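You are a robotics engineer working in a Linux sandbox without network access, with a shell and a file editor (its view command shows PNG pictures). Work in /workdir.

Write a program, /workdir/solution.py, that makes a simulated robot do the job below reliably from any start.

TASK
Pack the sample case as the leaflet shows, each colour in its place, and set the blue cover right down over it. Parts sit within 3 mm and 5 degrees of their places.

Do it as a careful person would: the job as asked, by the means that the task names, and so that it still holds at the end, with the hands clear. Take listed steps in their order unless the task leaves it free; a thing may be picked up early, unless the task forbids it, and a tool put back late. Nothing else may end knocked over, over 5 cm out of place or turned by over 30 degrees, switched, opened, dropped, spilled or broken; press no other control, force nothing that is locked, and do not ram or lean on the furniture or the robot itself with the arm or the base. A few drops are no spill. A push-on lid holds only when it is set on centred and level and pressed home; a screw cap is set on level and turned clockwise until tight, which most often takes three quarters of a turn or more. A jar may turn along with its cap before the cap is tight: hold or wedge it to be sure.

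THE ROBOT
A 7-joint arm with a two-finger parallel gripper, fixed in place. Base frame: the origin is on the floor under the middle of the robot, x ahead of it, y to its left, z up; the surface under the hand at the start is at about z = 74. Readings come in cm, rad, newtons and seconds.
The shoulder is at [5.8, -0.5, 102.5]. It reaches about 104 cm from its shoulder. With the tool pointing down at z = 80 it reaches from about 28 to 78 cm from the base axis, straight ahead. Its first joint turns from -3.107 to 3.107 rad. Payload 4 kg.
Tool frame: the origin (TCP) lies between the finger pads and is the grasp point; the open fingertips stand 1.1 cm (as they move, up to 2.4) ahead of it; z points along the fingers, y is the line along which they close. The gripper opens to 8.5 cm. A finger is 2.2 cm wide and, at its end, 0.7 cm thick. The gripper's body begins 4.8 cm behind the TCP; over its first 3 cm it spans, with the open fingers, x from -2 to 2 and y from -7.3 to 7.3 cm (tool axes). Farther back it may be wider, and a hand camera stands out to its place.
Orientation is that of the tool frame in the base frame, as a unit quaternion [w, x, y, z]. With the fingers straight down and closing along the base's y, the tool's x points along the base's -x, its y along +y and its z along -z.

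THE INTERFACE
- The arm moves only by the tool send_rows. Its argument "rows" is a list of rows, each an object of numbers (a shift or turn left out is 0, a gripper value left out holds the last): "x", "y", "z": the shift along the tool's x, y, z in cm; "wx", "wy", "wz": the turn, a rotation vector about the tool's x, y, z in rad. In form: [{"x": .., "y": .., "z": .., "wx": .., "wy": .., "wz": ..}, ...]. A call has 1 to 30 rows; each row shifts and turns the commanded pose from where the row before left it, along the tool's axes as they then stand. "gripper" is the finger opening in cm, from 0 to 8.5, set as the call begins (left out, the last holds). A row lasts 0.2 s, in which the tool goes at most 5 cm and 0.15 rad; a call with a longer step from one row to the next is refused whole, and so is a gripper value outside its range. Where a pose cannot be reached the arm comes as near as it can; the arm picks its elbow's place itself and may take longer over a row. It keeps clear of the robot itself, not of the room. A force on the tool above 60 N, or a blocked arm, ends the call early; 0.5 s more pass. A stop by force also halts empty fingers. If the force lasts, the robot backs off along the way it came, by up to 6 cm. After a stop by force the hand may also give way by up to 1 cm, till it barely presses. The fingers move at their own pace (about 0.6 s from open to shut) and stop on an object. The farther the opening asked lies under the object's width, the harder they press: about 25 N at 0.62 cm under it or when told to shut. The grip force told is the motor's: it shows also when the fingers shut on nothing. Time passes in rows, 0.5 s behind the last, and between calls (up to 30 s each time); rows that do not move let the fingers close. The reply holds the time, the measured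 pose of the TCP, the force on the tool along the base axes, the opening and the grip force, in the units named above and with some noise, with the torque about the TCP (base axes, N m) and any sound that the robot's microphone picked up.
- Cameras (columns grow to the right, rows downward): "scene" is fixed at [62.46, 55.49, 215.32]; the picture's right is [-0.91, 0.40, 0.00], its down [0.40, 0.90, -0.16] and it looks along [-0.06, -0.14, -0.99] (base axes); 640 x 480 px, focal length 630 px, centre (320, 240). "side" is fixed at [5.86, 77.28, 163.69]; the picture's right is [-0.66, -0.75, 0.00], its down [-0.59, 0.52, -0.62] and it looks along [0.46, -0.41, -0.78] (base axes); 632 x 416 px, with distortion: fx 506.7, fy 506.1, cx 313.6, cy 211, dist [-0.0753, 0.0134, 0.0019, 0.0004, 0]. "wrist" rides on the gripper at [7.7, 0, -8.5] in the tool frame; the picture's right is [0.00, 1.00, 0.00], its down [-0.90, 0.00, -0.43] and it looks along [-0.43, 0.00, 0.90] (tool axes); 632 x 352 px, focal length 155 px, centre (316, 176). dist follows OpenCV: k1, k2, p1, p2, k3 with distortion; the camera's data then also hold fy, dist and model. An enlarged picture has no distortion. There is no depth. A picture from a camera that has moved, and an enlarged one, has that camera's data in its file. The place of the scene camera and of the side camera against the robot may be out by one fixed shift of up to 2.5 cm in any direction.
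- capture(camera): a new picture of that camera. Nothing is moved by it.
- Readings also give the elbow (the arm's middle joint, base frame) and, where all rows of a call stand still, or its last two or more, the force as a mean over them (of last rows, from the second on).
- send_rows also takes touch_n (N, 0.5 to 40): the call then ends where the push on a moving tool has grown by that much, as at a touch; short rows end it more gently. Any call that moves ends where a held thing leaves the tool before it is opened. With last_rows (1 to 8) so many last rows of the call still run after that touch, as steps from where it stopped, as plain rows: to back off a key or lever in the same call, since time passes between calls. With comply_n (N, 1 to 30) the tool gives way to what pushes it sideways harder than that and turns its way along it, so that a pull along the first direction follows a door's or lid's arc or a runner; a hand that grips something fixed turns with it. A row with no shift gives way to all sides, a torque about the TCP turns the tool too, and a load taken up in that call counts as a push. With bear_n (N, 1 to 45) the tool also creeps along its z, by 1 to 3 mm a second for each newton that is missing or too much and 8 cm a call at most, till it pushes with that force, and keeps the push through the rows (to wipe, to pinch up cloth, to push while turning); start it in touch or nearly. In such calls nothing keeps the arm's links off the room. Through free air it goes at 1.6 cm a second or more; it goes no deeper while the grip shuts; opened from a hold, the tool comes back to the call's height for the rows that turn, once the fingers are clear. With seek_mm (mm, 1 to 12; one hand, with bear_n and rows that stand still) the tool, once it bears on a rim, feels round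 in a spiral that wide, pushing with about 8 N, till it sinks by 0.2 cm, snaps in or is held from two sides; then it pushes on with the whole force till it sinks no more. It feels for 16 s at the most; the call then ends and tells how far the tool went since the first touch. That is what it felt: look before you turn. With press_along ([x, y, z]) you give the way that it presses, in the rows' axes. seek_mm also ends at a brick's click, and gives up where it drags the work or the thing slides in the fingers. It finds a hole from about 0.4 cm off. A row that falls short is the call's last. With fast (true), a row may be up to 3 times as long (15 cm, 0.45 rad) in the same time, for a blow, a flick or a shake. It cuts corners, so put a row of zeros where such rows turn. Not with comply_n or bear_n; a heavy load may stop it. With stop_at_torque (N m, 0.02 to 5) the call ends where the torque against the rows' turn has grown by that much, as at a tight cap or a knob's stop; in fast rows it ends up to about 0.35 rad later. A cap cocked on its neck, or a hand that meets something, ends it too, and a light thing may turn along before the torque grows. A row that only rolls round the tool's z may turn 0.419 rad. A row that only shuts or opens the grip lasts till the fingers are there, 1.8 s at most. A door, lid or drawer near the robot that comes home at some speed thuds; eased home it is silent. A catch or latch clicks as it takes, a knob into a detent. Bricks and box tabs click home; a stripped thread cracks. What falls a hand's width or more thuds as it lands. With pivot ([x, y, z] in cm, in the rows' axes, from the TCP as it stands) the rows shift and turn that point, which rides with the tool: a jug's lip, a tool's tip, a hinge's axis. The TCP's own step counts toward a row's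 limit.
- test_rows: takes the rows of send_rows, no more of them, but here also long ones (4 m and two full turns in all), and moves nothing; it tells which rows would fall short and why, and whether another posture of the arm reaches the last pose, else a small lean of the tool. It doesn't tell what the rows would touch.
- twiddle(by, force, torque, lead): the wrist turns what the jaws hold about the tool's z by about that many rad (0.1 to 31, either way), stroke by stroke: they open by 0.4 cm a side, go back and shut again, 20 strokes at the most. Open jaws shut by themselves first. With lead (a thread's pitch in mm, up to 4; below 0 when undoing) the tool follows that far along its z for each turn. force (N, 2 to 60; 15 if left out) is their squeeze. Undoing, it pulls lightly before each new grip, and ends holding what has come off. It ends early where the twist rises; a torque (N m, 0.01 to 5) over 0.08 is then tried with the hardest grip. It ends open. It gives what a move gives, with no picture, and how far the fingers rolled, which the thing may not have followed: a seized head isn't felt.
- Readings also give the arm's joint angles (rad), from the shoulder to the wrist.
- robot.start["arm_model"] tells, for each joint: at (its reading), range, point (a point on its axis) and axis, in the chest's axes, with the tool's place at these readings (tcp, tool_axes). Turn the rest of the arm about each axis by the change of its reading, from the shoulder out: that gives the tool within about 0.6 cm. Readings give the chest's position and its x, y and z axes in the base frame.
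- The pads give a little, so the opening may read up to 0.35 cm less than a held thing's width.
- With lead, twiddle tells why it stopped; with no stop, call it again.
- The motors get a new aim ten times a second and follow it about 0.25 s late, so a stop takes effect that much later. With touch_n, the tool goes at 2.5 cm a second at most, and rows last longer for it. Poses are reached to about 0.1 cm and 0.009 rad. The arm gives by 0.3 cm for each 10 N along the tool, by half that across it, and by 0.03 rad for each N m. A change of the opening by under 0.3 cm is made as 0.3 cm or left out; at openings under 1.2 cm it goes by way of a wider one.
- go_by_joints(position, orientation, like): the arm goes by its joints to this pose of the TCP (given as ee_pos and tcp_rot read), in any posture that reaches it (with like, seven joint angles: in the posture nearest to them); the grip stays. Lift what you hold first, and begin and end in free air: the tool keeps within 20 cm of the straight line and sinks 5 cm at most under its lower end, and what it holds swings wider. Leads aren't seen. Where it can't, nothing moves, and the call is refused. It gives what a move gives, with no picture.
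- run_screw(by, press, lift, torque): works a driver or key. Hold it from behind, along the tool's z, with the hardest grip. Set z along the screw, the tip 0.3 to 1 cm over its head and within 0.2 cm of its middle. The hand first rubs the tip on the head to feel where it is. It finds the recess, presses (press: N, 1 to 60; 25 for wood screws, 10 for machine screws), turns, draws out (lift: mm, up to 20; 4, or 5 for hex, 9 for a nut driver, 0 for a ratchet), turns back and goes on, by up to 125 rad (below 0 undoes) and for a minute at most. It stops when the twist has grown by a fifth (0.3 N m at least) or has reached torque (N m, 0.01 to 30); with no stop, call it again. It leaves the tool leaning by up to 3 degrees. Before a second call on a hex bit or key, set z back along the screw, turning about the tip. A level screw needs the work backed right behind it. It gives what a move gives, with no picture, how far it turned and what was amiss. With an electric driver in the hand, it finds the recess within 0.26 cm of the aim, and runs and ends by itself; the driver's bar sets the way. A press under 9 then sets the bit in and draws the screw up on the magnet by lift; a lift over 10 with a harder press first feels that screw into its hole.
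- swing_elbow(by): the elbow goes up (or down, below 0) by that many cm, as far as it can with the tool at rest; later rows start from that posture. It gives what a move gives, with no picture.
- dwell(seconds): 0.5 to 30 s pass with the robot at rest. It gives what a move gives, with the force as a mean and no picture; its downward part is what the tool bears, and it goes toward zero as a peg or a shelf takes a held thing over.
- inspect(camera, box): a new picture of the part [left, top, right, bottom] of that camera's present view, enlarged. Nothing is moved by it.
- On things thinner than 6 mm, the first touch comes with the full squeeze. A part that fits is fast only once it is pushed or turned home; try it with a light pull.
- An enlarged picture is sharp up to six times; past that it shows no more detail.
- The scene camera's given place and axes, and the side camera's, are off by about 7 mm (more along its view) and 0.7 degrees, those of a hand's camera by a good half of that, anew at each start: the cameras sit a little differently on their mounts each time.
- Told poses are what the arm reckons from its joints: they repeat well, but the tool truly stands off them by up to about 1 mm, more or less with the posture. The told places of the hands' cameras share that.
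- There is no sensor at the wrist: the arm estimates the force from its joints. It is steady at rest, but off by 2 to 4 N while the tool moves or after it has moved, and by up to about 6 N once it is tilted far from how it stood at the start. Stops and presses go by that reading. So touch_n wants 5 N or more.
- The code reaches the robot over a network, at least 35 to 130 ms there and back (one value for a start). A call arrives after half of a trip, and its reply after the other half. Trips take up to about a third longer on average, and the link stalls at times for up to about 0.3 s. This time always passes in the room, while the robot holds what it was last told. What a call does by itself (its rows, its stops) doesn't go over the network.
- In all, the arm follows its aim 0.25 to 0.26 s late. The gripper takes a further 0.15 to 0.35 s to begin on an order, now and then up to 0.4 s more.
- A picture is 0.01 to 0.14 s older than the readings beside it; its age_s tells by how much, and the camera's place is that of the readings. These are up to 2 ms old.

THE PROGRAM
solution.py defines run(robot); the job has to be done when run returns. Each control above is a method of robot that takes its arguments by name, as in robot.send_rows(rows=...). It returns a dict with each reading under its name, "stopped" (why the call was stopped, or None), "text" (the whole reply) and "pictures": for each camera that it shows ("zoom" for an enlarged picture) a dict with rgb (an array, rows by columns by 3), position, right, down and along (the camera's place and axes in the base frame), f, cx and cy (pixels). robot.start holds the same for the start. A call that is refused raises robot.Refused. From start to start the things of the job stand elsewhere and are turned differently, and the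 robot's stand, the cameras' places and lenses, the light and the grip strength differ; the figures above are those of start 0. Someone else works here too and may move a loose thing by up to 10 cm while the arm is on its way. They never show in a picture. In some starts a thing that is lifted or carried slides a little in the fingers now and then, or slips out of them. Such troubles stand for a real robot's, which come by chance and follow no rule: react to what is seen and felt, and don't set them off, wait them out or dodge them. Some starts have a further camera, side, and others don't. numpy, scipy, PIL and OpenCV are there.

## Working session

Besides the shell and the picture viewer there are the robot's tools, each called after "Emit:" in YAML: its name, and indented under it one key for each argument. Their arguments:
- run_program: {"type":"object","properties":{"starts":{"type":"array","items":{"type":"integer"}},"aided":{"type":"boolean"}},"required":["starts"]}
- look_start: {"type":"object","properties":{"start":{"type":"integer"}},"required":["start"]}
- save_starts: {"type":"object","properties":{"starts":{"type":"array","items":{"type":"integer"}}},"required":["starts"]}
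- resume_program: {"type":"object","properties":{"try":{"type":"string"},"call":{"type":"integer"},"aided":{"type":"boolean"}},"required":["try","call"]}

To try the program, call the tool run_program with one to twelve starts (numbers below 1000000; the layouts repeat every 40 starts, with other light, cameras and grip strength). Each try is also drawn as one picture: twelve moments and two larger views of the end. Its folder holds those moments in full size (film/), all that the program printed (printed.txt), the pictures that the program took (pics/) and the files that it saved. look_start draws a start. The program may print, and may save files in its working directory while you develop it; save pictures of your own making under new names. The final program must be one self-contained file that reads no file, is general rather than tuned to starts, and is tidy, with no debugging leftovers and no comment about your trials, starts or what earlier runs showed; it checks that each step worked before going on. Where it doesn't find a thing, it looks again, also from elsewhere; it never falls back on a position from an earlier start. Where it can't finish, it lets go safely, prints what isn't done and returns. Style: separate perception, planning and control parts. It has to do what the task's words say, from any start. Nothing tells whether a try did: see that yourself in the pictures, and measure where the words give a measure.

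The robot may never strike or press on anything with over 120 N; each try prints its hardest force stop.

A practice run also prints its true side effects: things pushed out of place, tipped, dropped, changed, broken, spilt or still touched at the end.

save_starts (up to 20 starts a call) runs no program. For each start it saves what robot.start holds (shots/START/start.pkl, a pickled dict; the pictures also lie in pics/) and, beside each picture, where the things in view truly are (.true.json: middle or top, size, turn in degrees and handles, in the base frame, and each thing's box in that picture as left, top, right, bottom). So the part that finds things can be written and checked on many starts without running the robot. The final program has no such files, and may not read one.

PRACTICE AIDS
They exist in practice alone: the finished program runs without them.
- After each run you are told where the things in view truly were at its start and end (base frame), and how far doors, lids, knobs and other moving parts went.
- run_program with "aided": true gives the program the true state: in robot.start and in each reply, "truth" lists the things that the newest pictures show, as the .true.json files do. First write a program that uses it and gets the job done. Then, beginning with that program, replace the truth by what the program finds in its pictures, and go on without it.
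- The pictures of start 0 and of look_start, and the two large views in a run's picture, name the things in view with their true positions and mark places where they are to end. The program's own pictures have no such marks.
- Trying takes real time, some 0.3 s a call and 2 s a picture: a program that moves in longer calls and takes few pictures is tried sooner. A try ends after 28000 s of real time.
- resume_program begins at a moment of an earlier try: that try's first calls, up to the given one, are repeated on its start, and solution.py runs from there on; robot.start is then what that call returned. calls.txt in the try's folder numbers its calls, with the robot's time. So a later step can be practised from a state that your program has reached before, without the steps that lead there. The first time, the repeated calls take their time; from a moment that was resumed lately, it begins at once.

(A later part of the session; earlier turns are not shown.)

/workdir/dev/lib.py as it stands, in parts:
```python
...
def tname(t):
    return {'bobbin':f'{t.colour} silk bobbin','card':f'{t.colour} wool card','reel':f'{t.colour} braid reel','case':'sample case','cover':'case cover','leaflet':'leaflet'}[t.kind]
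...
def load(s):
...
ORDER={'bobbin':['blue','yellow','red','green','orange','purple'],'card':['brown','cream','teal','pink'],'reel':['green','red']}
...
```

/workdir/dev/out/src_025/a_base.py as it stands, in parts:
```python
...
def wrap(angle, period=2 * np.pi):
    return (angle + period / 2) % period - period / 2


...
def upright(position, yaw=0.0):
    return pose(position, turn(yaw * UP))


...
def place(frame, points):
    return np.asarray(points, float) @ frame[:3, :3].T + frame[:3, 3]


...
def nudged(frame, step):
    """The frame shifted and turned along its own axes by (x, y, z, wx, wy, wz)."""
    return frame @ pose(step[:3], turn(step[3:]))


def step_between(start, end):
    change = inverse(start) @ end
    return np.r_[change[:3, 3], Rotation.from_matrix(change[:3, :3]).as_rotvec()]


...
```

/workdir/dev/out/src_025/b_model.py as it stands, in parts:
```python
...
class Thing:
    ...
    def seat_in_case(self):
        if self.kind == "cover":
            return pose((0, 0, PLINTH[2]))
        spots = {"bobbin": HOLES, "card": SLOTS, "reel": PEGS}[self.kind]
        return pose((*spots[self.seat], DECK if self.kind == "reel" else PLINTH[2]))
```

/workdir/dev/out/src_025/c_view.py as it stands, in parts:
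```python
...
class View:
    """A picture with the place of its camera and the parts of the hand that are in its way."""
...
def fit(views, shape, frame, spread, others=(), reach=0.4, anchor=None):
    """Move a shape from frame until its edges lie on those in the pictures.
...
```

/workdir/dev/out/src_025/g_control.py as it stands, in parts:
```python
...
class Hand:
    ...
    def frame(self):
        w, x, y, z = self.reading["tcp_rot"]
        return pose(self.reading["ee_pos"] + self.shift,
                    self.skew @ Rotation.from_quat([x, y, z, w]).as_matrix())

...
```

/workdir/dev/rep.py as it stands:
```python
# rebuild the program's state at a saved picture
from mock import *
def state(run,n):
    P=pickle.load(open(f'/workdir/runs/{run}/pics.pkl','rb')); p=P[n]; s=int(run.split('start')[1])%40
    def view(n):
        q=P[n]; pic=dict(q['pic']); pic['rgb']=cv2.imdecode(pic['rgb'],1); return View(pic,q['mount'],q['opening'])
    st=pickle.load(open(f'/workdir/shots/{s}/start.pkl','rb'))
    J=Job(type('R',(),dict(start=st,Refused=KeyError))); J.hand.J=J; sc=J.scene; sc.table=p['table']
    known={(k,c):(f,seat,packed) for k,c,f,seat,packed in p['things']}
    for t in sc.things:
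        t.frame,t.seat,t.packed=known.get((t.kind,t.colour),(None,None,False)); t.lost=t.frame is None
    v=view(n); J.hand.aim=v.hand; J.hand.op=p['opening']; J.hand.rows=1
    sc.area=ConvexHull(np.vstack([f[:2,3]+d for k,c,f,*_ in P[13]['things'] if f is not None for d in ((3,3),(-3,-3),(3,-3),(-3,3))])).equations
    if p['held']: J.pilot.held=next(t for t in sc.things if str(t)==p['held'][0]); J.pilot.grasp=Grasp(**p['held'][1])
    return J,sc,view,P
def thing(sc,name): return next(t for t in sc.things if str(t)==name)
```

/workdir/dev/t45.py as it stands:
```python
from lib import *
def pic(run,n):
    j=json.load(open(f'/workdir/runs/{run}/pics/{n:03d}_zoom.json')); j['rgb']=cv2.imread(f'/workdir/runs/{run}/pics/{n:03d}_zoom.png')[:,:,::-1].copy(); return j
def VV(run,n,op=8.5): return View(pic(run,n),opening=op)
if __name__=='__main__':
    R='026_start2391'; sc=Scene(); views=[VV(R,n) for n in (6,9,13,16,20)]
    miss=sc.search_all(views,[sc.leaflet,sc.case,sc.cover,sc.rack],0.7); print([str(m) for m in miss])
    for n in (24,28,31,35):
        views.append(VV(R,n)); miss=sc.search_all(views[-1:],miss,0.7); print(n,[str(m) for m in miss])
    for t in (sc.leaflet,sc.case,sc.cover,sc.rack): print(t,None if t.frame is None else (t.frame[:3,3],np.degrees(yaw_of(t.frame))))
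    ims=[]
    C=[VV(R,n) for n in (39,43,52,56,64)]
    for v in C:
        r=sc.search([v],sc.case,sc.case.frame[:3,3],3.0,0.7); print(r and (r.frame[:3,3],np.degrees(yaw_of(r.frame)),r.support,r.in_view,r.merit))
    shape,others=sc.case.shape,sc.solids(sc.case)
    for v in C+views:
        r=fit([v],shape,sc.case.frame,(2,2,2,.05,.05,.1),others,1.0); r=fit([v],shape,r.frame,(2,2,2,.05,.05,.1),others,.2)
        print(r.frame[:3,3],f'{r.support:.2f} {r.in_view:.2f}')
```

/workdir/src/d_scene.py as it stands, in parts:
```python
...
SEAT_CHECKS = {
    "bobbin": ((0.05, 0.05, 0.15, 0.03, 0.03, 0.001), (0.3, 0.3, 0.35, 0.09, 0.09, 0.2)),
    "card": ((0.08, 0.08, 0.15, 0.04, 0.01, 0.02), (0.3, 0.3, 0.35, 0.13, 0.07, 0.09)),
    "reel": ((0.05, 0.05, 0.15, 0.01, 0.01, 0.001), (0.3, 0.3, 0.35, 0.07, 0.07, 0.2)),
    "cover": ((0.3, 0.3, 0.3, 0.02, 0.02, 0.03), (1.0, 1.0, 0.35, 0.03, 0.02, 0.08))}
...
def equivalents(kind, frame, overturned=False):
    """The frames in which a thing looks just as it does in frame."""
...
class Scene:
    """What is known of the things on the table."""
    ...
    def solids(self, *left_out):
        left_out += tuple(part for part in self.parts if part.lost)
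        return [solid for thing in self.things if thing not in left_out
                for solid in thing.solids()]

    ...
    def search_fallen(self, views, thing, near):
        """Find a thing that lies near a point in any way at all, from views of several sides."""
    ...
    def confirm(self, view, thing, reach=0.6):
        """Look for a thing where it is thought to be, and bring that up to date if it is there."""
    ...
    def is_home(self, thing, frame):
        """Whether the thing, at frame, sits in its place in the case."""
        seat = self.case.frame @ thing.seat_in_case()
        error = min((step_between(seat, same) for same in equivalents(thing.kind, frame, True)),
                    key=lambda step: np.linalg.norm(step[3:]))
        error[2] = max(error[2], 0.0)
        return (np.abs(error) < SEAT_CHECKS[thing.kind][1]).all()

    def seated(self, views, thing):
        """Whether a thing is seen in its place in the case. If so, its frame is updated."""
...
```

View /workdir/dev/out/a.png

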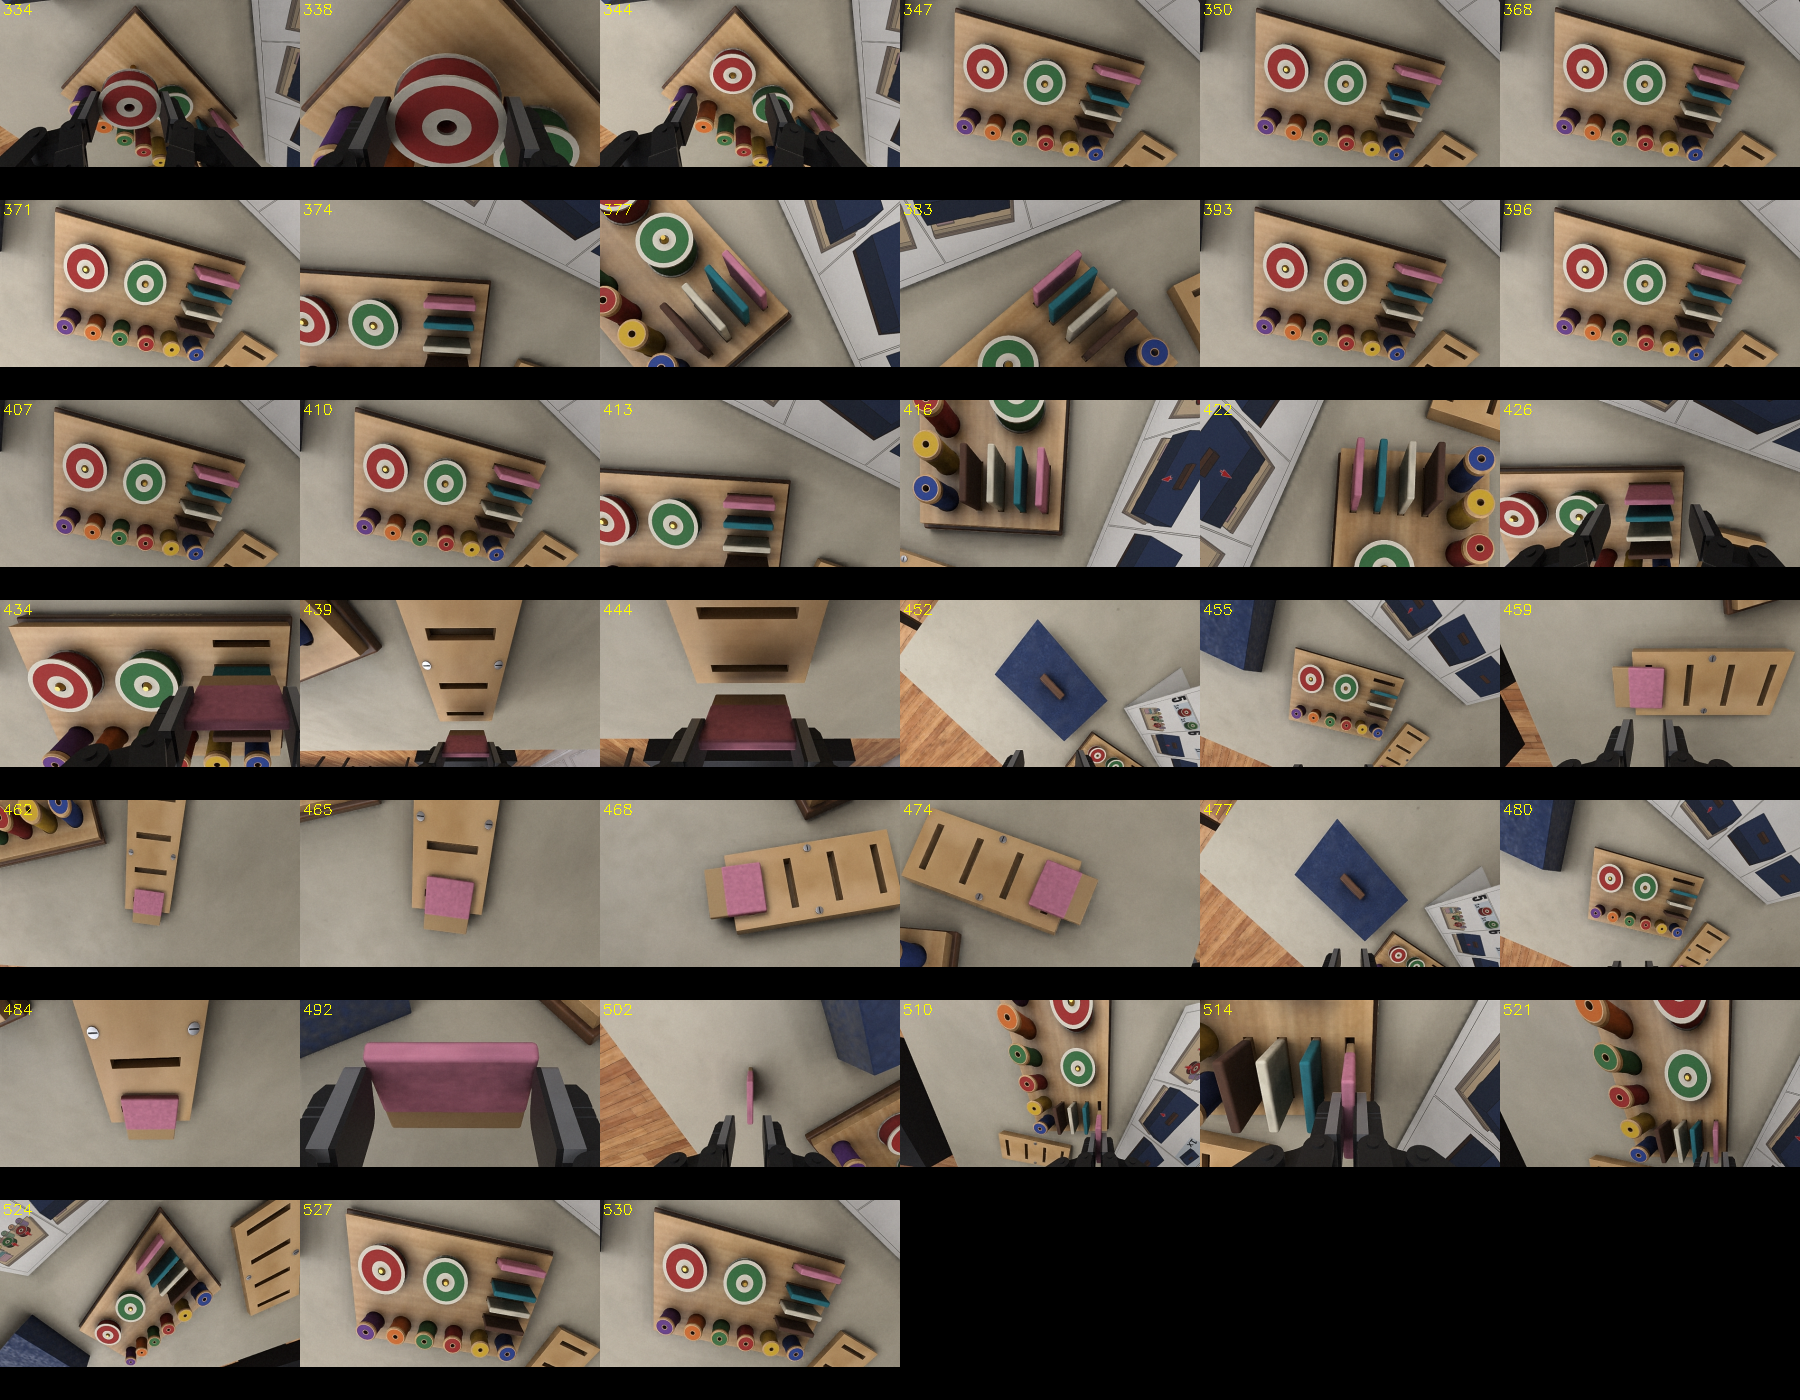

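```bash
cd /workdir/dev && cat > t49.py <<'EOF'
from t45 import *
R='026_start2184'; m=np.load(f'out/mount_{R}.npy')
def V(n,op=8.5): return View(pic(R,n),m,op)
sc=Scene(); sc.table=74.02; sc.case.frame=upright((53.7,25.2,74.02),np.radians(105)); sc.case.lost=False
for t in sc.parts: t.seat=ORDER[t.kind].index(t.colour); t.frame=sc.case.frame@t.seat_in_case(); t.packed=True; t.lost=False
for group in ((347,350),(368,371),(374,377,383),(393,396),(407,410),(413,416,422),(527,530),(551,554),(576,579),(589,592),(616,620)):
    views=[V(n) for n in group]
    if len(group)==2: [sc.confirm(v,sc.case) for v in views]
    print(group,sc.case.frame[:3,3].round(2),[v.eye.round(0) for v in views])
    for t in sc.cards:
        seat=sc.case.frame@t.seat_in_case(); others=sc.solids(t)
        res=[fit(views,t.shape,nudged(seat,np.r_[0,0,0,l,0,0]),SEAT_CHECKS['card'][0],others,.5) for l in (0,-.08,.08)]
        r=max(res,key=lambda r:r.support); ok=sc.seated(views,t)
        print(f'   {t!s:11}',ok,step_between(seat,r.frame).round(2),f'sup {r.support:.2f} n {r.edges} col {r.colour:.2f} home {sc.is_home(t,r.frame)}',[(round(step_between(seat,q.frame)[3],2),round(q.support,2)) for q in res] if t.colour=='pink' else '')
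    if len(group)==3:
        t=sc.cards[[c.colour for c in sc.cards].index('pink')]; keep=t.frame; t.packed=False; t.lost=True
        r=sc.search_fallen(views,t,place(t.frame,t.middle)); seat=sc.case.frame@t.seat_in_case()
        print('   fallen',r and (min((step_between(seat,s) for s in equivalents('card',t.frame)),key=lambda s:np.linalg.norm(s[3:])).round(2),round(r.support,2),sc.is_home(t,t.frame)))
        t.frame=keep; t.packed=True; t.lost=False
EOF
python3 t49.py 2>&1 | sed 's/np.float64//g; s/array//g'
```

```text
(347, 350) [53.67 25.23 74.04] [([ 62.,  30., 107.]), ([ 62.,  30., 107.])]
   teal card   True [-0.05 -0.05  0.03 -0.09 -0.   -0.01] sup 1.00 n 116 col 1.00 home True 
   brown card  True [-0.04 -0.    0.01 -0.   -0.   -0.01] sup 0.89 n 116 col 0.66 home True 
   pink card   True [ 0.11 -0.07 -0.16  0.1   0.01  0.01] sup 0.82 n 116 col 0.47 home True [((0.0), (0.69)), ((-0.02), (0.72)), ((0.1), (0.82))]
   cream card  True [ 0.02 -0.01  0.02 -0.   -0.    0.  ] sup 1.00 n 116 col 1.00 home True 
(368, 371) [53.67 25.2  74.01] [([ 62.,  31., 106.]), ([ 62.,  31., 106.])]
   teal card   True [-0.04 -0.04  0.02 -0.   -0.   -0.01] sup 1.00 n 116 col 1.00 home True 
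   brown card  True [-0.04 -0.01  0.03 -0.   -0.   -0.01] sup 0.93 n 116 col 0.69 home True 
   pink card   False [ 0.11  0.01 -0.14  0.03  0.01 -0.  ] sup 0.72 n 116 col 0.75 home True [((0.03), (0.72)), ((-0.09), (0.69)), ((0.03), (0.72))]
   cream card  True [ 0.01 -0.    0.04  0.   -0.    0.  ] sup 1.00 n 116 col 1.00 home True 
(374, 377, 383) [53.67 25.2  74.01] [([ 64.,  19., 101.]), ([58., 10., 99.]), ([53., 23., 99.])]
   teal card   True [-0.05 -0.05  0.02 -0.01 -0.   -0.01] sup 0.98 n 174 col 1.00 home True 
   brown card  True [-0.03  0.02  0.04  0.01 -0.    0.  ] sup 0.93 n 149 col 0.98 home True 
   pink card   True [-0.06 -0.05 -0.08 -0.09  0.   -0.  ] sup 0.86 n 174 col 0.97 home True [((-0.09), (0.86)), ((-0.1), (0.86)), ((0.04), (0.34))]
   cream card  True [-0.   -0.05  0.07 -0.01  0.   -0.  ] sup 0.98 n 174 col 1.00 home True 
   fallen (([-0.13, -0.06, -0.09, -0.1 ,  0.02, -0.  ]), (0.84), np.True_)
(393, 396) [53.66 25.2  73.99] [([ 61.,  30., 107.]), ([ 62.,  30., 106.])]
   teal card   True [-0.03 -0.04  0.03  0.   -0.   -0.01] sup 1.00 n 116 col 1.00 home True 
   brown card  True [-0.03 -0.02  0.01 -0.   -0.   -0.01] sup 0.94 n 116 col 0.67 home True 
   pink card   True [ 0.05 -0.11 -0.05  0.09  0.    0.01] sup 0.79 n 116 col 0.53 home True [((0.0), (0.69)), ((-0.12), (0.4)), ((0.09), (0.79))]
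   cream card  True [ 0.02 -0.01  0.04  0.   -0.    0.  ] sup 1.00 n 116 col 1.00 home True 
(407, 410) [53.7 25.2 74. ] [([ 62.,  30., 106.]), ([ 62.,  30., 106.])]
   teal card   True [-0.02 -0.02  0.07  0.   -0.   -0.01] sup 1.00 n 118 col 1.00 home True 
   brown card  True [-0.02 -0.    0.06  0.   -0.   -0.01] sup 0.93 n 116 col 0.62 home True 
   pink card   False [-0.03 -0.08  0.03 -0.1  -0.   -0.  ] sup 0.69 n 116 col 0.97 home True [((0.03), (0.68)), ((-0.1), (0.69)), ((0.03), (0.68))]
   cream card  True [ 0.02  0.01  0.05  0.   -0.    0.  ] sup 1.00 n 116 col 1.00 home True 
(413, 416, 422) [53.7 25.2 74. ] [([ 64.,  19., 101.]), ([ 64.,  13., 100.]), ([58., 29., 99.])]
   teal card   True [-0.02 -0.03 -0.06 -0.   -0.   -0.  ] sup 0.97 n 174 col 1.00 home True 
   brown card  True [-0.01  0.02 -0.04 -0.   -0.   -0.01] sup 0.93 n 150 col 0.97 home True 
   pink card   False [-0.04 -0.26 -0.2  -0.13  0.   -0.  ] sup 0.87 n 174 col 0.97 home False [((0.04), (0.51)), ((-0.13), (0.87)), ((0.04), (0.55))]
   cream card  True [ 0.03  0.02 -0.02  0.    0.   -0.  ] sup 1.00 n 174 col 1.00 home True 
   fallen (([-0.16, -0.27, -0.27, -0.14,  0.03, -0.  ]), (0.87), np.False_)
(527, 530) [53.71 25.18 74.02] [([ 64.,  27., 107.]), ([ 62.,  30., 106.])]
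   teal card   True [-0.06 -0.03 -0.01 -0.09 -0.   -0.  ] sup 1.00 n 116 col 1.00 home True 
   brown card  True [-0.04  0.   -0.01 -0.01 -0.   -0.01] sup 0.93 n 116 col 0.65 home True 
   pink card   True [-0.05 -0.04 -0.02 -0.   -0.01 -0.01] sup 0.70 n 116 col 0.97 home True [((0.0), (0.69)), ((-0.0), (0.7)), ((0.11), (0.6))]
   cream card  True [ 0.    0.01  0.01 -0.   -0.    0.  ] sup 1.00 n 116 col 1.00 home True 
(551, 554) [53.71 25.17 74.01] [([ 62.,  30., 106.]), ([ 62.,  30., 106.])]
   teal card   True [-0.02 -0.04 -0.01 -0.   -0.   -0.01] sup 0.99 n 116 col 1.00 home True 
   brown card  True [-0.03 -0.01 -0.01 -0.   -0.   -0.01] sup 0.91 n 116 col 0.61 home True 
   pink card   False [-0.06 -0.05  0.01 -0.09 -0.   -0.  ] sup 0.69 n 116 col 0.97 home True [((0.03), (0.67)), ((-0.09), (0.69)), ((0.03), (0.68))]
   cream card  True [ 0.01  0.01  0.03  0.   -0.    0.  ] sup 1.00 n 116 col 1.00 home True 
(576, 579) [53.69 25.2  74.02] [([ 61.,  30., 106.]), ([ 62.,  30., 106.])]
   teal card   True [-0.02 -0.04  0.    0.   -0.   -0.01] sup 1.00 n 116 col 1.00 home True 
   brown card  True [-0.03 -0.01  0.01 -0.   -0.   -0.01] sup 0.93 n 116 col 0.69 home True 
   pink card   True [ 0.09 -0.09 -0.18  0.09  0.01  0.01] sup 0.73 n 116 col 0.43 home True [((0.0), (0.7)), ((-0.0), (0.71)), ((0.09), (0.73))]
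   cream card  True [ 0.01  0.    0.04  0.   -0.    0.  ] sup 1.00 n 116 col 1.00 home True 
(589, 592) [53.71 25.17 74.01] [([ 62.,  30., 106.]), ([ 62.,  30., 106.])]
   teal card   True [-0.02 -0.05 -0.03 -0.   -0.   -0.01] sup 1.00 n 116 col 1.00 home True 
   brown card  True [-0.02 -0.02  0.01 -0.   -0.   -0.01] sup 0.95 n 116 col 0.70 home True 
   pink card   False [ 0.11  0.02 -0.19  0.03  0.01 -0.  ] sup 0.72 n 116 col 0.76 home True [((0.03), (0.72)), ((-0.09), (0.69)), ((0.03), (0.72))]
   cream card  True [ 0.01 -0.    0.02  0.   -0.    0.  ] sup 1.00 n 116 col 1.00 home True 
(616, 620) [53.75 25.13 74.04] [([69., 21., 96.]), ([69., 21., 92.])]
   teal card   False [-0.05 -0.1  -0.01 -0.02  0.    0.  ] sup 0.49 n 100 col 0.40 home True 
   brown card  True [-0.05 -0.01  0.07  0.01 -0.   -0.01] sup 0.79 n 33 col 0.77 home True 
   pink card   True [ 0.07 -0.05 -0.2   0.03 -0.   -0.  ] sup 0.59 n 116 col 0.35 home True [((0.03), (0.59)), ((-0.11), (0.32)), ((0.03), (0.59))]
   cream card  False [-0.02  0.08  0.25 -0.16 -0.    0.  ] sup 0.35 n 43 col 0.12 home False 
```

```bash
cd /workdir && sed -n '/^def viewpoints/,/^def [a-z]*(/p' src/e_plan.py; sed -n '/def fingertips_on/,/^    def /p' src/f_grasp.py; grep -n "SLOT\|^SIZES\|BLOCK\|PLINTH\|^DECK\|^SEATED\|^SUNK" src/a_base.py src/b_model.py src/g_control.py | head -20
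```

```text
def viewpoints(arm, points, distance, obstacles, floor, facing=UP, spin=np.pi):
    """Hand frames, best first, from which the hand camera has a clear view of the points.

    The camera is to stand about distance from them in the direction facing. spin is the
    wanted yaw of the hand, counted from the way out from the shoulder.
    """
    middle = points.mean(0)
    azimuth = arm.polar(middle)[1]
    options = []
    for swivel, tilt, slope in product(np.radians(np.arange(-165, 166, 15)),
                                       np.radians(np.arange(-70, 31, 10)), (-0.65, -0.4, -0.15)):
        frame = pose(axes=hand_axes(azimuth + np.pi + swivel, tilt))
        sight = (frame @ MOUNT)[:3, :3] @ unit(np.array([0, slope, 1]))
        frame[:3, 3] = middle - distance * sight - place(frame, MOUNT[:3, 3])
        local = place(inverse(frame @ MOUNT), points)
        slopes = local[:, :2] / np.maximum(local[:, 2:], 1e-2)
        cut_off = (np.abs(slopes[:, 0]) > 1.5) | (slopes[:, 1] < -1.05) | (slopes[:, 1] > 0.14)
        options.append((3 * cut_off.mean() + np.linalg.norm(sight + facing)
                        + 0.3 * abs(np.pi + swivel - spin) + 0.2 * abs(slope + 0.4), frame))
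    skin = hand_skin(8.5)
    for _, frame in sorted(options, key=lambda option: option[0]):
        shell = place(frame, skin)
        if (arm.ease(frame) > 0.05 and shell[:, 2].min() > floor
                and clearance(shell, obstacles) > 3.0):
            yield frame


    def fingertips_on(self, card):
        """A hand frame that puts the shut fingertips on the middle of a standing card's top."""
        standing = upright(card.frame[:3, 3], yaw_of(card.frame))
        for grasp, frame in product(grasps_of("card"), equivalents("card", standing)):
            axes = (frame @ grasp.hand)[:3, :3]
            tips = finger_skin(0.0) @ axes.T
            lowest = tips[tips[:, 2] < tips[:, 2].min() + 0.01].mean(0)
            hand = pose(place(card.frame, 2 * card.middle) - lowest, axes)
            if grasp.width < 1 and self.arm.ease([hand, raised(hand, HOVER)]) > 0:
                return hand
        raise Trouble(f"the {card} is out of reach")

    def _usable(self, thing, grasps, frames, room, picking=False):
src/a_base.py:22:SEATED, SUNK = 0.2, 0.8                         # heights over a seat's bottom: home, and well in
src/a_base.py:24:PLINTH = (25.3, 16.1, 1.2)
src/a_base.py:25:BLOCK = (24.4, 15.2, 1.4)
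src/a_base.py:26:DECK = PLINTH[2] + BLOCK[2]                     # height of the case's upper face
src/a_base.py:29:SLOTS = [(-8.0, 1.2 - 2.4 * i) for i in range(4)]
src/a_base.py:30:SLOT = (5.1, 0.69)
src/a_base.py:34:SIZES = {"bobbin": (2.6, 2.6, 5.2), "reel": (5.4, 5.4, 2.0), "card": (5.0, 0.7, 5.6),
src/a_base.py:44:RACK_SLOTS = [4.5 * i - 6.75 for i in range(4)]
src/b_model.py:170:    edges += [polygon(rectangle(SLOT, (x, y, DECK)), 0.7, into_light) for x, y in SLOTS]
src/b_model.py:171:    edges += [polygon(rectangle(BLOCK, DECK * UP), 0.8), box_edges(PLINTH, 0.0, 2.0)]
src/b_model.py:172:    solids = [Solid.standing(np.eye(4), PLINTH), Solid.standing(np.eye(4), BLOCK, PLINTH[2] * UP)]
src/b_model.py:177:                  ("wood", -1, surround(PLINTH, DECK))])
src/b_model.py:184:                  ("wood", -1, patch(lattice(RACK_SLOTS, (-1.5, 1.5), [card_top]))),
src/b_model.py:256:            return pose((0, 0, PLINTH[2]))
src/b_model.py:257:        spots = {"bobbin": HOLES, "card": SLOTS, "reel": PEGS}[self.kind]
src/b_model.py:258:        return pose((*spots[self.seat], DECK if self.kind == "reel" else PLINTH[2]))
```

```bash
cd /workdir/dev && grep -l "seated" t*.py stat*.py | tr '\n' ' '; echo; for f in $(grep -l "seated" t*.py | sort -V | tail -4); do echo "--- $f"; cat $f | cut -c1-220; done; cat trace.py | cut -c1-200
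```

```text
t20.py t29.py t30.py t49.py trace.py 
--- t29.py
# set of seat checks (two views) with truth
from rep import *
import re
def checks():
    for f in sorted(glob.glob('/workdir/runs/01[7-9]_start*'))+sorted(glob.glob('/workdir/runs/02*_start*')):
        run=f.split('/')[-1]; T=open(f+'/trace.txt').read().split('\n'); seen=[]
        for i,l in enumerate(T):
            if l.startswith('CHECK_PACKED'):
                ns=[int(x.split()[1]) for x in T[i:i+14] if x.startswith('  picture')][:2]
                if sum('seated' in x for x in T[i:i+18])>3: seen.append(ns)
        for ns in seen[:2]:
            J,sc,view,P=state(run,ns[1]); V=[view(n) for n in ns]
            for v in V: sc.confirm(v,sc.case)
            for th in sc.parts:
                tr=P[ns[1]]['truth'].get(tname(th))
                if th.packed and tr: yield run,sc,V,th,tr
if __name__=='__main__':
  R={}
  for run,sc,V,th,tr in checks():
    seat=sc.case.frame@th.seat_in_case(); oth=sc.solids(th); sp=SEAT_CHECKS[th.kind][0]
    r=max((fit(V,th.shape,nudged(seat,np.r_[0,0,0,l,0,0]),sp,oth,.5) for l in ((0,-.08,.08) if th.kind=='card' else [0])),key=lambda r:r.support)
    mid=seat@pose(th.middle); riv=[]
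    for z,a,b in [(.7,0,0),(1.4,0,0)]+[(.5,0,k*.2) for k in (-1,1)]+[(.8,0,k*.4) for k in (-1,1)]+([(.7,k*.25,0) for k in (-1,1)] if th.kind!='card' else []):
        F=nudged(mid,np.r_[0,0,z,a,b,0])@pose(-th.middle); riv.append(fit(V,th.shape,F,(.3,.15,.3,.05,.1,.02),oth,.5,F@pose(th.middle)))
    riv=[q for q in riv if (np.abs(step_between(seat,q.frame))>SEAT_CHECKS[th.kind][1])[2:5].any()]
    q=max(riv,key=lambda q:q.evidence,default=Fit(None,0,0,0))
    R.setdefault(th.kind,[]).append((r.support,(q.evidence-r.evidence)/r.edges))
    if r.support<.68 or q.evidence>r.evidence-.03*r.edges: print(run,th,'tilt',tr['tilt'],f'sup {r.support:.2f} n {r.edges} rival {q.support:.2f} {(q.evidence-r.evidence)/r.edges:.2f}',q.frame is not None and step_betwee
  for k,a in R.items(): print(k,len(a),np.percentile(a,[0,5,50,95,100],0).T.round(2))
--- t30.py
from t29 import *
for run,sc,V,th,tr in checks():
    ok=sc.seated(V,th); good=abs(wrap(tr['tilt'],180))<=6
    if ok!=good: print(run,th,tr['tilt'],ok)
print('done')
--- t49.py
from t45 import *
R='026_start2184'; m=np.load(f'out/mount_{R}.npy')
def V(n,op=8.5): return View(pic(R,n),m,op)
sc=Scene(); sc.table=74.02; sc.case.frame=upright((53.7,25.2,74.02),np.radians(105)); sc.case.lost=False
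for t in sc.parts: t.seat=ORDER[t.kind].index(t.colour); t.frame=sc.case.frame@t.seat_in_case(); t.packed=True; t.lost=False
for group in ((347,350),(368,371),(374,377,383),(393,396),(407,410),(413,416,422),(527,530),(551,554),(576,579),(589,592),(616,620)):
    views=[V(n) for n in group]
    if len(group)==2: [sc.confirm(v,sc.case) for v in views]
    print(group,sc.case.frame[:3,3].round(2),[v.eye.round(0) for v in views])
    for t in sc.cards:
        seat=sc.case.frame@t.seat_in_case(); others=sc.solids(t)
        res=[fit(views,t.shape,nudged(seat,np.r_[0,0,0,l,0,0]),SEAT_CHECKS['card'][0],others,.5) for l in (0,-.08,.08)]
        r=max(res,key=lambda r:r.support); ok=sc.seated(views,t)
        print(f'   {t!s:11}',ok,step_between(seat,r.frame).round(2),f'sup {r.support:.2f} n {r.edges} col {r.colour:.2f} home {sc.is_home(t,r.frame)}',[(round(step_between(seat,q.frame)[3],2),round(q.support,2)) for q in
    if len(group)==3:
        t=sc.cards[[c.colour for c in sc.cards].index('pink')]; keep=t.frame; t.packed=False; t.lost=True
        r=sc.search_fallen(views,t,place(t.frame,t.middle)); seat=sc.case.frame@t.seat_in_case()
        print('   fallen',r and (min((step_between(seat,s) for s in equivalents('card',t.frame)),key=lambda s:np.linalg.norm(s[3:])).round(2),round(r.support,2),sc.is_home(t,t.frame)))
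        t.frame=keep; t.packed=True; t.lost=False
--- trace.py


# ---------------- development trace (not part of the final program) ----------------
import pickle,time,traceback,io,sys,warnings; warnings.filterwarnings('ignore',message='Gimbal')
np.set_printoptions(precision=3,suppress=True,linewidth=200)
_T=open('trace.txt','w'); _PICS=[]; _S={'truth':{},'t':0,'packer':None,'n':0}
def _log(*a): print(*a,file=_T,flush=True)
def _tname(t): return {'bobbin':f'{t.colour} silk bobbin','card':f'{t.colour} wool card','reel':f'{t.colour} braid reel','case':'sample case','cover':'case cover'}.get(t.kind)
def _terr(t):
    tr=_S['truth'].get(_tname(t))
    if tr is None or t.frame is None: return ''
    h={'bobbin':2.6,'card':2.8,'reel':1.0,'case':2.5,'cover':4.6}[t.kind]
    return f"truth-err {place(t.frame,(0,0,h))-tr['centre']} tilt {tr['tilt']}"
_View=View
class View(_View):
    def __init__(s,picture,mount_error=np.zeros(6),opening=None):
        _View.__init__(s,picture,mount_error,opening); s.n=len(_PICS); P=_S['packer']
        _PICS.append(dict(pic={k:(cv2.imencode('.png',v)[1] if k=='rgb' else v) for k,v in picture.items()},mount=mount_error,opening=opening,fits=[],truth=dict(_S['truth']),
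            things=[(t.kind,t.colour,t.frame,t.seat,t.packed) for t in P.scene.things],table=P.scene.table,held=P.pilot.held and (str(P.pilot.held),P.pilot.grasp.__dict__)))
        _log(f'  picture {s.n} zoom {s.focal/155:.1f}')
def _wrap(cls,name,show):
    f=getattr(cls,name)
    def g(self,*a,**k):
        t0=time.process_time()
        r=f(self,*a,**k); show(self,a,k,r,time.process_time()-t0); return r
    setattr(cls,name,g)
def _pre(cls,name,show):
    f=getattr(cls,name)
    def g(self,*a,**k): show(self,a,k); return f(self,*a,**k)
    setattr(cls,name,g)
_q=lambda r:'FAIL' if not r else f'sup {r.support:.2f} view {r.in_view:.2f} col {r.colour:.2f}'
_fit=fit
def fit(views,shape,frame,spread,others=(),reach=.4,anchor=None):
    r=_fit(views,shape,frame,spread,others,reach,anchor); _S['last']=r
    for v in views:
        p,_,_,seen=v.outline(shape.moved(r.frame),[*others,*v.screens]); _PICS[v.n]['fits'].append((v.project(p[seen]).astype('f2'),r.support))
    return r
_wrap(Scene,'search',lambda s,a,k,r,t:_log('  search',a[1],_q(r),_terr(a[1]) if r else '',f'{t:.1f}s'))
def _confirm(f):
    def g(s,view,thing,*a,**k):
        b=thing.frame; r=f(s,view,thing,*a,**k); _log(' ',f.__name__,thing,'' if r else 'FAIL',_q(_S['last']),step_between(b,thing.frame) if r else '',_terr(thing)); return r
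    return g
Scene.confirm=_confirm(Scene.confirm); Scene.refine=_confirm(Scene.refine)
_wrap(Scene,'search_fallen',lambda s,a,k,r,t:_log('  fallen',a[1],_q(r),_terr(a[1]) if r else '',f'lean {lean_of(r.frame):.2f}' if r else '',f'{t:.1f}s'))
_wrap(Scene,'in_hand',lambda s,a,k,r,t:_log('  in_hand',a[1],_q(r),step_between(a[0].hand@inverse(a[2].hand),r.frame),_terr(Thing(a[1].kind,a[1].colour,r.frame)),f'{t:.1f}s'))
_wrap(Scene,'read_leaflet',lambda s,a,k,r,t:_log('  leaflet',r,[(str(p),p.seat) for p in s.parts]))
_gr=lambda r:r and f"cost {r[0].cost:.2f} (array([{np.degrees(hand_angles(r[0].hand)[0]):.0f}, {np.degrees(hand_angles(r[0].hand)[1]):.0f}, 0])) {r[0].contact} w{r[0].width}"
_wrap(Planner,'stopover',lambda s,a,k,r,t:_log('STOPOVER',a[0],_gr(r),r and (r[2][:3,3],round(lean_of(r[2]),1)),f'{t:.1f}s'))
_wrap(Planner,'transfer',lambda s,a,k,r,t:_log('PLAN',a[0],_gr(r) or 'cost inf ',f'{t:.1f}s'))
_cal=calibrate
def calibrate(*a): r=_cal(*a); _log('calibrate',r and (r[0],r[1][:3,3],r[2:])); return r
def _sent(s,a,k,r,t):
    R=s.reading; e=step_between(a[0][-1],s.frame); e=np.r_[a[0][-1][:3,:3]@e[:3],a[0][-1][:3,:3]@e[3:]]
    _log(f"    #{_S['n']} t{R['time']:.1f} rows {len(a[0])} {({x:y for x,y in k.items() if x!='press_along'}) or ''} at {s.frame[:3,3].round(2)} err {e} F {np.round(R['wrist_force'],1)} w {R['width']}",(r or '')[:70],*[l
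_wrap(Hand,'_send',_sent)
_wrap(Hand,'swing_to',lambda s,a,k,r,t:_log('    swing',r,s.frame[:3,3],s.reading['joint angles']))
_wrap(Hand,'can_follow',lambda s,a,k,r,t:r or _log('    cannot follow'))
_wrap(Scene,'seated',lambda s,a,k,r,t:_log('  seated',a[1],r,_q(_S['last']),step_between(s.case.frame@a[1].seat_in_case(),a[1].frame),_terr(a[1])))
for _c,_n in product((Handler,Scout),('take','insert','let_go','find_again','survey','read_leaflet','set_down','free_hand','check_packed','check_bulky','straighten')):
    if hasattr(_c,_n): _pre(_c,_n,lambda s,a,k,n=_n:_log(n.upper(),*[x for x in a if isinstance(x,Thing)]))
_pre(Job,'__init__',lambda s,a,k:_S.update(packer=s))
_pre(Trouble,'__init__',lambda s,a,k:_log('TROUBLE',*a))
class _Robot:
    def __init__(s,r): s._r=r
    def __getattr__(s,n):
        f=getattr(s._r,n)
        if not callable(f) or n=='Refused': return f
        def g(**k):
            r=f(**k); _S['n']+=1
            if r.get('truth') and r.get('pictures'): _S['truth']={t['name']:t for t in r['truth']}
            return r
        return g
_run=run
def run(robot):
    t0=time.time()
    try: _run(_Robot(robot))
    except Exception: _log(traceback.format_exc()); print(traceback.format_exc()[-300:])
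    finally: pickle.dump(_PICS,open('pics.pkl','wb')); _log('END real',round(time.time()-t0),'cpu',round(time.process_time()))


# ---------------- development trace (not part of the final program) ----------------
import pickle,time,traceback,io,sys,warnings; warnings.filterwarnings('ignore',message='Gimbal')
np.set_printoptions(precision=3,suppress=True,linewidth=200)
_T=open('trace.txt','w'); _PICS=[]; _S={'truth':{},'t':0,'packer':None,'n':0}
def _log(*a): print(*a,file=_T,flush=True)
def _tname(t): return {'bobbin':f'{t.colour} silk bobbin','card':f'{t.colour} wool card','reel':f'{t.colour} braid reel','case':'sample case','cover':'case cover'}.get(t.kind)
def _terr(t):
    tr=_S['truth'].get(_tname(t))
    if tr is None or t.frame is None: return ''
    h={'bobbin':2.6,'card':2.8,'reel':1.0,'case':2.5,'cover':4.6}[t.kind]
    return f"truth-err {place(t.frame,(0,0,h))-tr['centre']} tilt {tr['tilt']}"
_View=View
class View(_View):
    def __init__(s,picture,mount_error=np.zeros(6),opening=None):
        _View.__init__(s,picture,mount_error,opening); s.n=len(_PICS); P=_S['packer']
        _PICS.append(dict(pic={k:(cv2.imencode('.png',v)[1] if k=='rgb' else v) for k,v in picture.items()},mount=mount_error,opening=opening,fits=[],truth=dict(_S['truth']),
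            things=[(t.kind,t.colour,t.frame,t.seat,t.packed) for t in P.scene.things],table=P.scene.table,held=P.pilot.held and (str(P.pilot.held),P.pilot.grasp.__dict__)))
        _log(f'  picture {s.n} zoom {s.focal/155:.1f}')
def _wrap(cls,name,show):
    f=getattr(cls,name)
    def g(self,*a,**k):
        t0=time.process_time()
        r=f(self,*a,**k); show(self,a,k,r,time.process_time()-t0); return r
    setattr(cls,name,g)
def _pre(cls,name,show):
    f=getattr(cls,name)
    def g(self,*a,**k): show(self,a,k); return f(self,*a,**k)
    setattr(cls,name,g)
_q=lambda r:'FAIL' if not r else f'sup {r.support:.2f} view {r.in_view:.2f} col {r.colour:.2f}'
_fit=fit
def fit(views,shape,frame,spread,others=(),reach=.4,anchor=None):
    r=_fit(views,shape,frame,spread,others,reach,anchor); _S['last']=r
    for v in views:
        p,_,_,seen=v.outline(shape.moved(r.frame),[*others,*v.screens]); _PICS[v.n]['fits'].append((v.project(p[seen]).astype('f2'),r.support))
    return r
_wrap(Scene,'search',lambda s,a,k,r,t:_log('  search',a[1],_q(r),_terr(a[1]) if r else '',f'{t:.1f}s'))
def _confirm(f):
    def g(s,view,thing,*a,**k):
        b=thing.frame; r=f(s,view,thing,*a,**k); _log(' ',f.__name__,thing,'' if r else 'FAIL',_q(_S['last']),step_between(b,thing.frame) if r else '',_terr(thing)); return r
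    return g
Scene.confirm=_confirm(Scene.confirm); Scene.refine=_confirm(Scene.refine)
_wrap(Scene,'search_fallen',lambda s,a,k,r,t:_log('  fallen',a[1],_q(r),_terr(a[1]) if r else '',f'lean {lean_of(r.frame):.2f}' if r else '',f'{t:.1f}s'))
_wrap(Scene,'in_hand',lambda s,a,k,r,t:_log('  in_hand',a[1],_q(r),step_between(a[0].hand@inverse(a[2].hand),r.frame),_terr(Thing(a[1].kind,a[1].colour,r.frame)),f'{t:.1f}s'))
_wrap(Scene,'read_leaflet',lambda s,a,k,r,t:_log('  leaflet',r,[(str(p),p.seat) for p in s.parts]))
_gr=lambda r:r and f"cost {r[0].cost:.2f} (array([{np.degrees(hand_angles(r[0].hand)[0]):.0f}, {np.degrees(hand_angles(r[0].hand)[1]):.0f}, 0])) {r[0].contact} w{r[0].width}"
_wrap(Planner,'stopover',lambda s,a,k,r,t:_log('STOPOVER',a[0],_gr(r),r and (r[2][:3,3],round(lean_of(r[2]),1)),f'{t:.1f}s'))
_wrap(Planner,'transfer',lambda s,a,k,r,t:_log('PLAN',a[0],_gr(r) or 'cost inf ',f'{t:.1f}s'))
_cal=calibrate
def calibrate(*a): r=_cal(*a); _log('calibrate',r and (r[0],r[1][:3,3],r[2:])); return r
def _sent(s,a,k,r,t):
    R=s.reading; e=step_between(a[0][-1],s.frame); e=np.r_[a[0][-1][:3,:3]@e[:3],a[0][-1][:3,:3]@e[3:]]
    _log(f"    #{_S['n']} t{R['time']:.1f} rows {len(a[0])} {({x:y for x,y in k.items() if x!='press_along'}) or ''} at {s.frame[:3,3].round(2)} err {e} F {np.round(R['wrist_force'],1)} w {R['width']}
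_wrap(Hand,'_send',_sent)
_wrap(Hand,'swing_to',lambda s,a,k,r,t:_log('    swing',r,s.frame[:3,3],s.reading['joint angles']))
_wrap(Hand,'can_follow',lambda s,a,k,r,t:r or _log('    cannot follow'))
_wrap(Scene,'seated',lambda s,a,k,r,t:_log('  seated',a[1],r,_q(_S['last']),step_between(s.case.frame@a[1].seat_in_case(),a[1].frame),_terr(a[1])))
for _c,_n in product((Handler,Scout),('take','insert','let_go','find_again','survey','read_leaflet','set_down','free_hand','check_packed','check_bulky','straighten')):
    if hasattr(_c,_n): _pre(_c,_n,lambda s,a,k,n=_n:_log(n.upper(),*[x for x in a if isinstance(x,Thing)]))
_pre(Job,'__init__',lambda s,a,k:_S.update(packer=s))
_pre(Trouble,'__init__',lambda s,a,k:_log('TROUBLE',*a))
class _Robot:
    def __init__(s,r): s._r=r
    def __getattr__(s,n):
        f=getattr(s._r,n)
        if not callable(f) or n=='Refused': return f
        def g(**k):
            r=f(**k); _S['n']+=1
            if r.get('truth') and r.get('pictures'): _S['truth']={t['name']:t for t in r['truth']}
            return r
        return g
_run=run
def run(robot):
    t0=time.time()
    try: _run(_Robot(robot))
    except Exception: _log(traceback.format_exc()); print(traceback.format_exc()[-300:])
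    finally: pickle.dump(_PICS,open('pics.pkl','wb')); _log('END real',round(time.time()-t0),'cpu',round(time.process_time()))
```

```bash
cd /workdir/dev && cat > t50.py <<'EOF'
from rep import *
def checks(part):
    for f in sorted(glob.glob('/workdir/runs/02[0-3]_start*'))[part::2]:
        run=f.split('/')[-1]
        if not os.path.exists(f+'/trace.txt'): continue
        T=open(f+'/trace.txt').read().split('\n'); seen=[]
        for i,l in enumerate(T):
            if l.startswith('CHECK_PACKED'):
                ns=[int(x.split()[1]) for x in T[i:i+14] if x.startswith('  picture')][:2]
                if sum('seated' in x for x in T[i:i+18])>3: seen.append(ns)
        for ns in seen[:3]:
            J,sc,view,P=state(run,ns[1]); V=[view(n) for n in ns]
            for v in V: sc.confirm(v,sc.case)
            for th in sc.cards:
                tr=P[ns[1]]['truth'].get(tname(th))
                if th.packed and tr: yield run,ns,sc,V,th,tr
out=[]
for run,ns,sc,V,th,tr in checks(int(sys.argv[1])):
    seat=sc.case.frame@th.seat_in_case(); oth=sc.solids(th)
    for k,W in enumerate((V,V[:1],V[1:])):
        res=[fit(W,th.shape,nudged(seat,np.r_[0,0,0,l,0,0]),SEAT_CHECKS['card'][0],oth,.5) for l in (0,-.08,.08)]
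        out.append((run,ns,str(th),k,abs(wrap(tr['tilt'],180)),np.linalg.norm(V[0].eye-V[1].eye),[(step_between(seat,r.frame)[3],r.support,r.colour,r.merit) for r in res]))
pickle.dump(out,open(f'out/lean{sys.argv[1]}.pkl','wb'))
EOF
(OMP_NUM_THREADS=1 python3 t50.py 0 & OMP_NUM_THREADS=1 python3 t50.py 1; wait) 2>&1 | tail -5; python3 - <<'EOF'
import pickle,numpy as np
D=sum((pickle.load(open(f'/workdir/dev/out/lean{i}.pkl','rb')) for i in (0,1)),[])
print(len(D),'eye gaps',np.percentile([d[5] for d in D],[0,10,25,50,75,100]).round(1))
for ks in ((0,),(1,2)):
  for name,key in (('support',lambda r:r[1]),('merit',lambda r:r[3]),('s*c',lambda r:r[1]*r[2])):
    S=[d for d in D if d[3] in ks]; E=np.array([(abs(np.degrees(max(d[6],key=key)[0])),d[4]) for d in S])
    print(ks,name,len(E),'false lean',((E[:,0]>3.3)&(E[:,1]<=2)).sum(),'missed lean',((E[:,0]<3.3)&(E[:,1]>=5)).sum(),'of',(E[:,1]>=5).sum(),'rms',np.sqrt(((E[:,0]-E[:,1])**2).mean()).round(2))
for d in D:
    e=abs(np.degrees(max(d[6],key=lambda r:r[3])[0]))
    if d[3]==0 and abs(e-d[4])>2: print(d[:5],round(d[5],1),np.round(d[6],2).tolist())
EOF
```

```text
837 eye gaps [ 0.1  8.6 15.4 18.7 21.1 28. ]
(0,) support 279 false lean 0 missed lean 0 of 23 rms 0.84
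(0,) merit 279 false lean 0 missed lean 0 of 23 rms 0.85
(0,) s*c 279 false lean 0 missed lean 0 of 23 rms 0.84
(1, 2) support 558 false lean 8 missed lean 5 of 46 rms 1.04
(1, 2) merit 558 false lean 5 missed lean 1 of 46 rms 1.01
(1, 2) s*c 558 false lean 5 missed lean 1 of 46 rms 1.02
('020_start13', [107, 108], 'teal card', 0, 0.0) 18.5 [[-0.01, 0.81, 0.9, 0.77], [-0.04, 0.92, 0.85, 0.85], [0.13, 0.73, 0.79, 0.65]]
('020_start13', [107, 108], 'pink card', 0, 0.0) 18.5 [[-0.04, 0.95, 0.93, 0.91], [-0.05, 0.91, 0.93, 0.87], [0.13, 0.72, 0.9, 0.68]]
('020_start13', [116, 117], 'teal card', 0, 0.0) 18.6 [[-0.0, 0.82, 0.93, 0.79], [-0.04, 0.91, 0.79, 0.81], [0.13, 0.71, 0.83, 0.64]]
('021_start342', [63, 64], 'cream card', 0, 0.0) 20.9 [[0.03, 0.92, 0.99, 0.91], [-0.08, 0.41, 0.37, 0.25], [0.04, 0.93, 0.99, 0.92]]
('021_start342', [68, 69], 'cream card', 0, 0.0) 21.1 [[0.04, 0.85, 0.99, 0.85], [-0.1, 0.47, 0.31, 0.26], [0.05, 0.93, 0.99, 0.93]]
('022_start259', [63, 64], 'pink card', 0, 0.0) 16.0 [[-0.03, 0.8, 0.85, 0.74], [-0.04, 0.8, 0.85, 0.74], [-0.01, 0.67, 0.85, 0.62]]
('023_start802', [61, 62], 'pink card', 0, 0.0) 18.8 [[-0.04, 0.95, 0.95, 0.92], [-0.04, 0.95, 0.95, 0.92], [0.13, 0.68, 0.91, 0.65]]
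('023_start802', [63, 64], 'pink card', 0, 0.0) 18.8 [[-0.04, 0.95, 0.95, 0.92], [-0.04, 0.94, 0.95, 0.92], [0.13, 0.69, 0.91, 0.66]]
('023_start884', [72, 73], 'pink card', 0, 0.0) 19.1 [[-0.05, 0.92, 0.89, 0.87], [-0.06, 0.92, 0.89, 0.87], [0.13, 0.74, 0.71, 0.62]]
('023_start884', [76, 77], 'pink card', 0, 0.0) 19.0 [[-0.04, 0.91, 0.87, 0.84], [-0.05, 0.95, 0.87, 0.88], [0.13, 0.73, 0.75, 0.63]]
```

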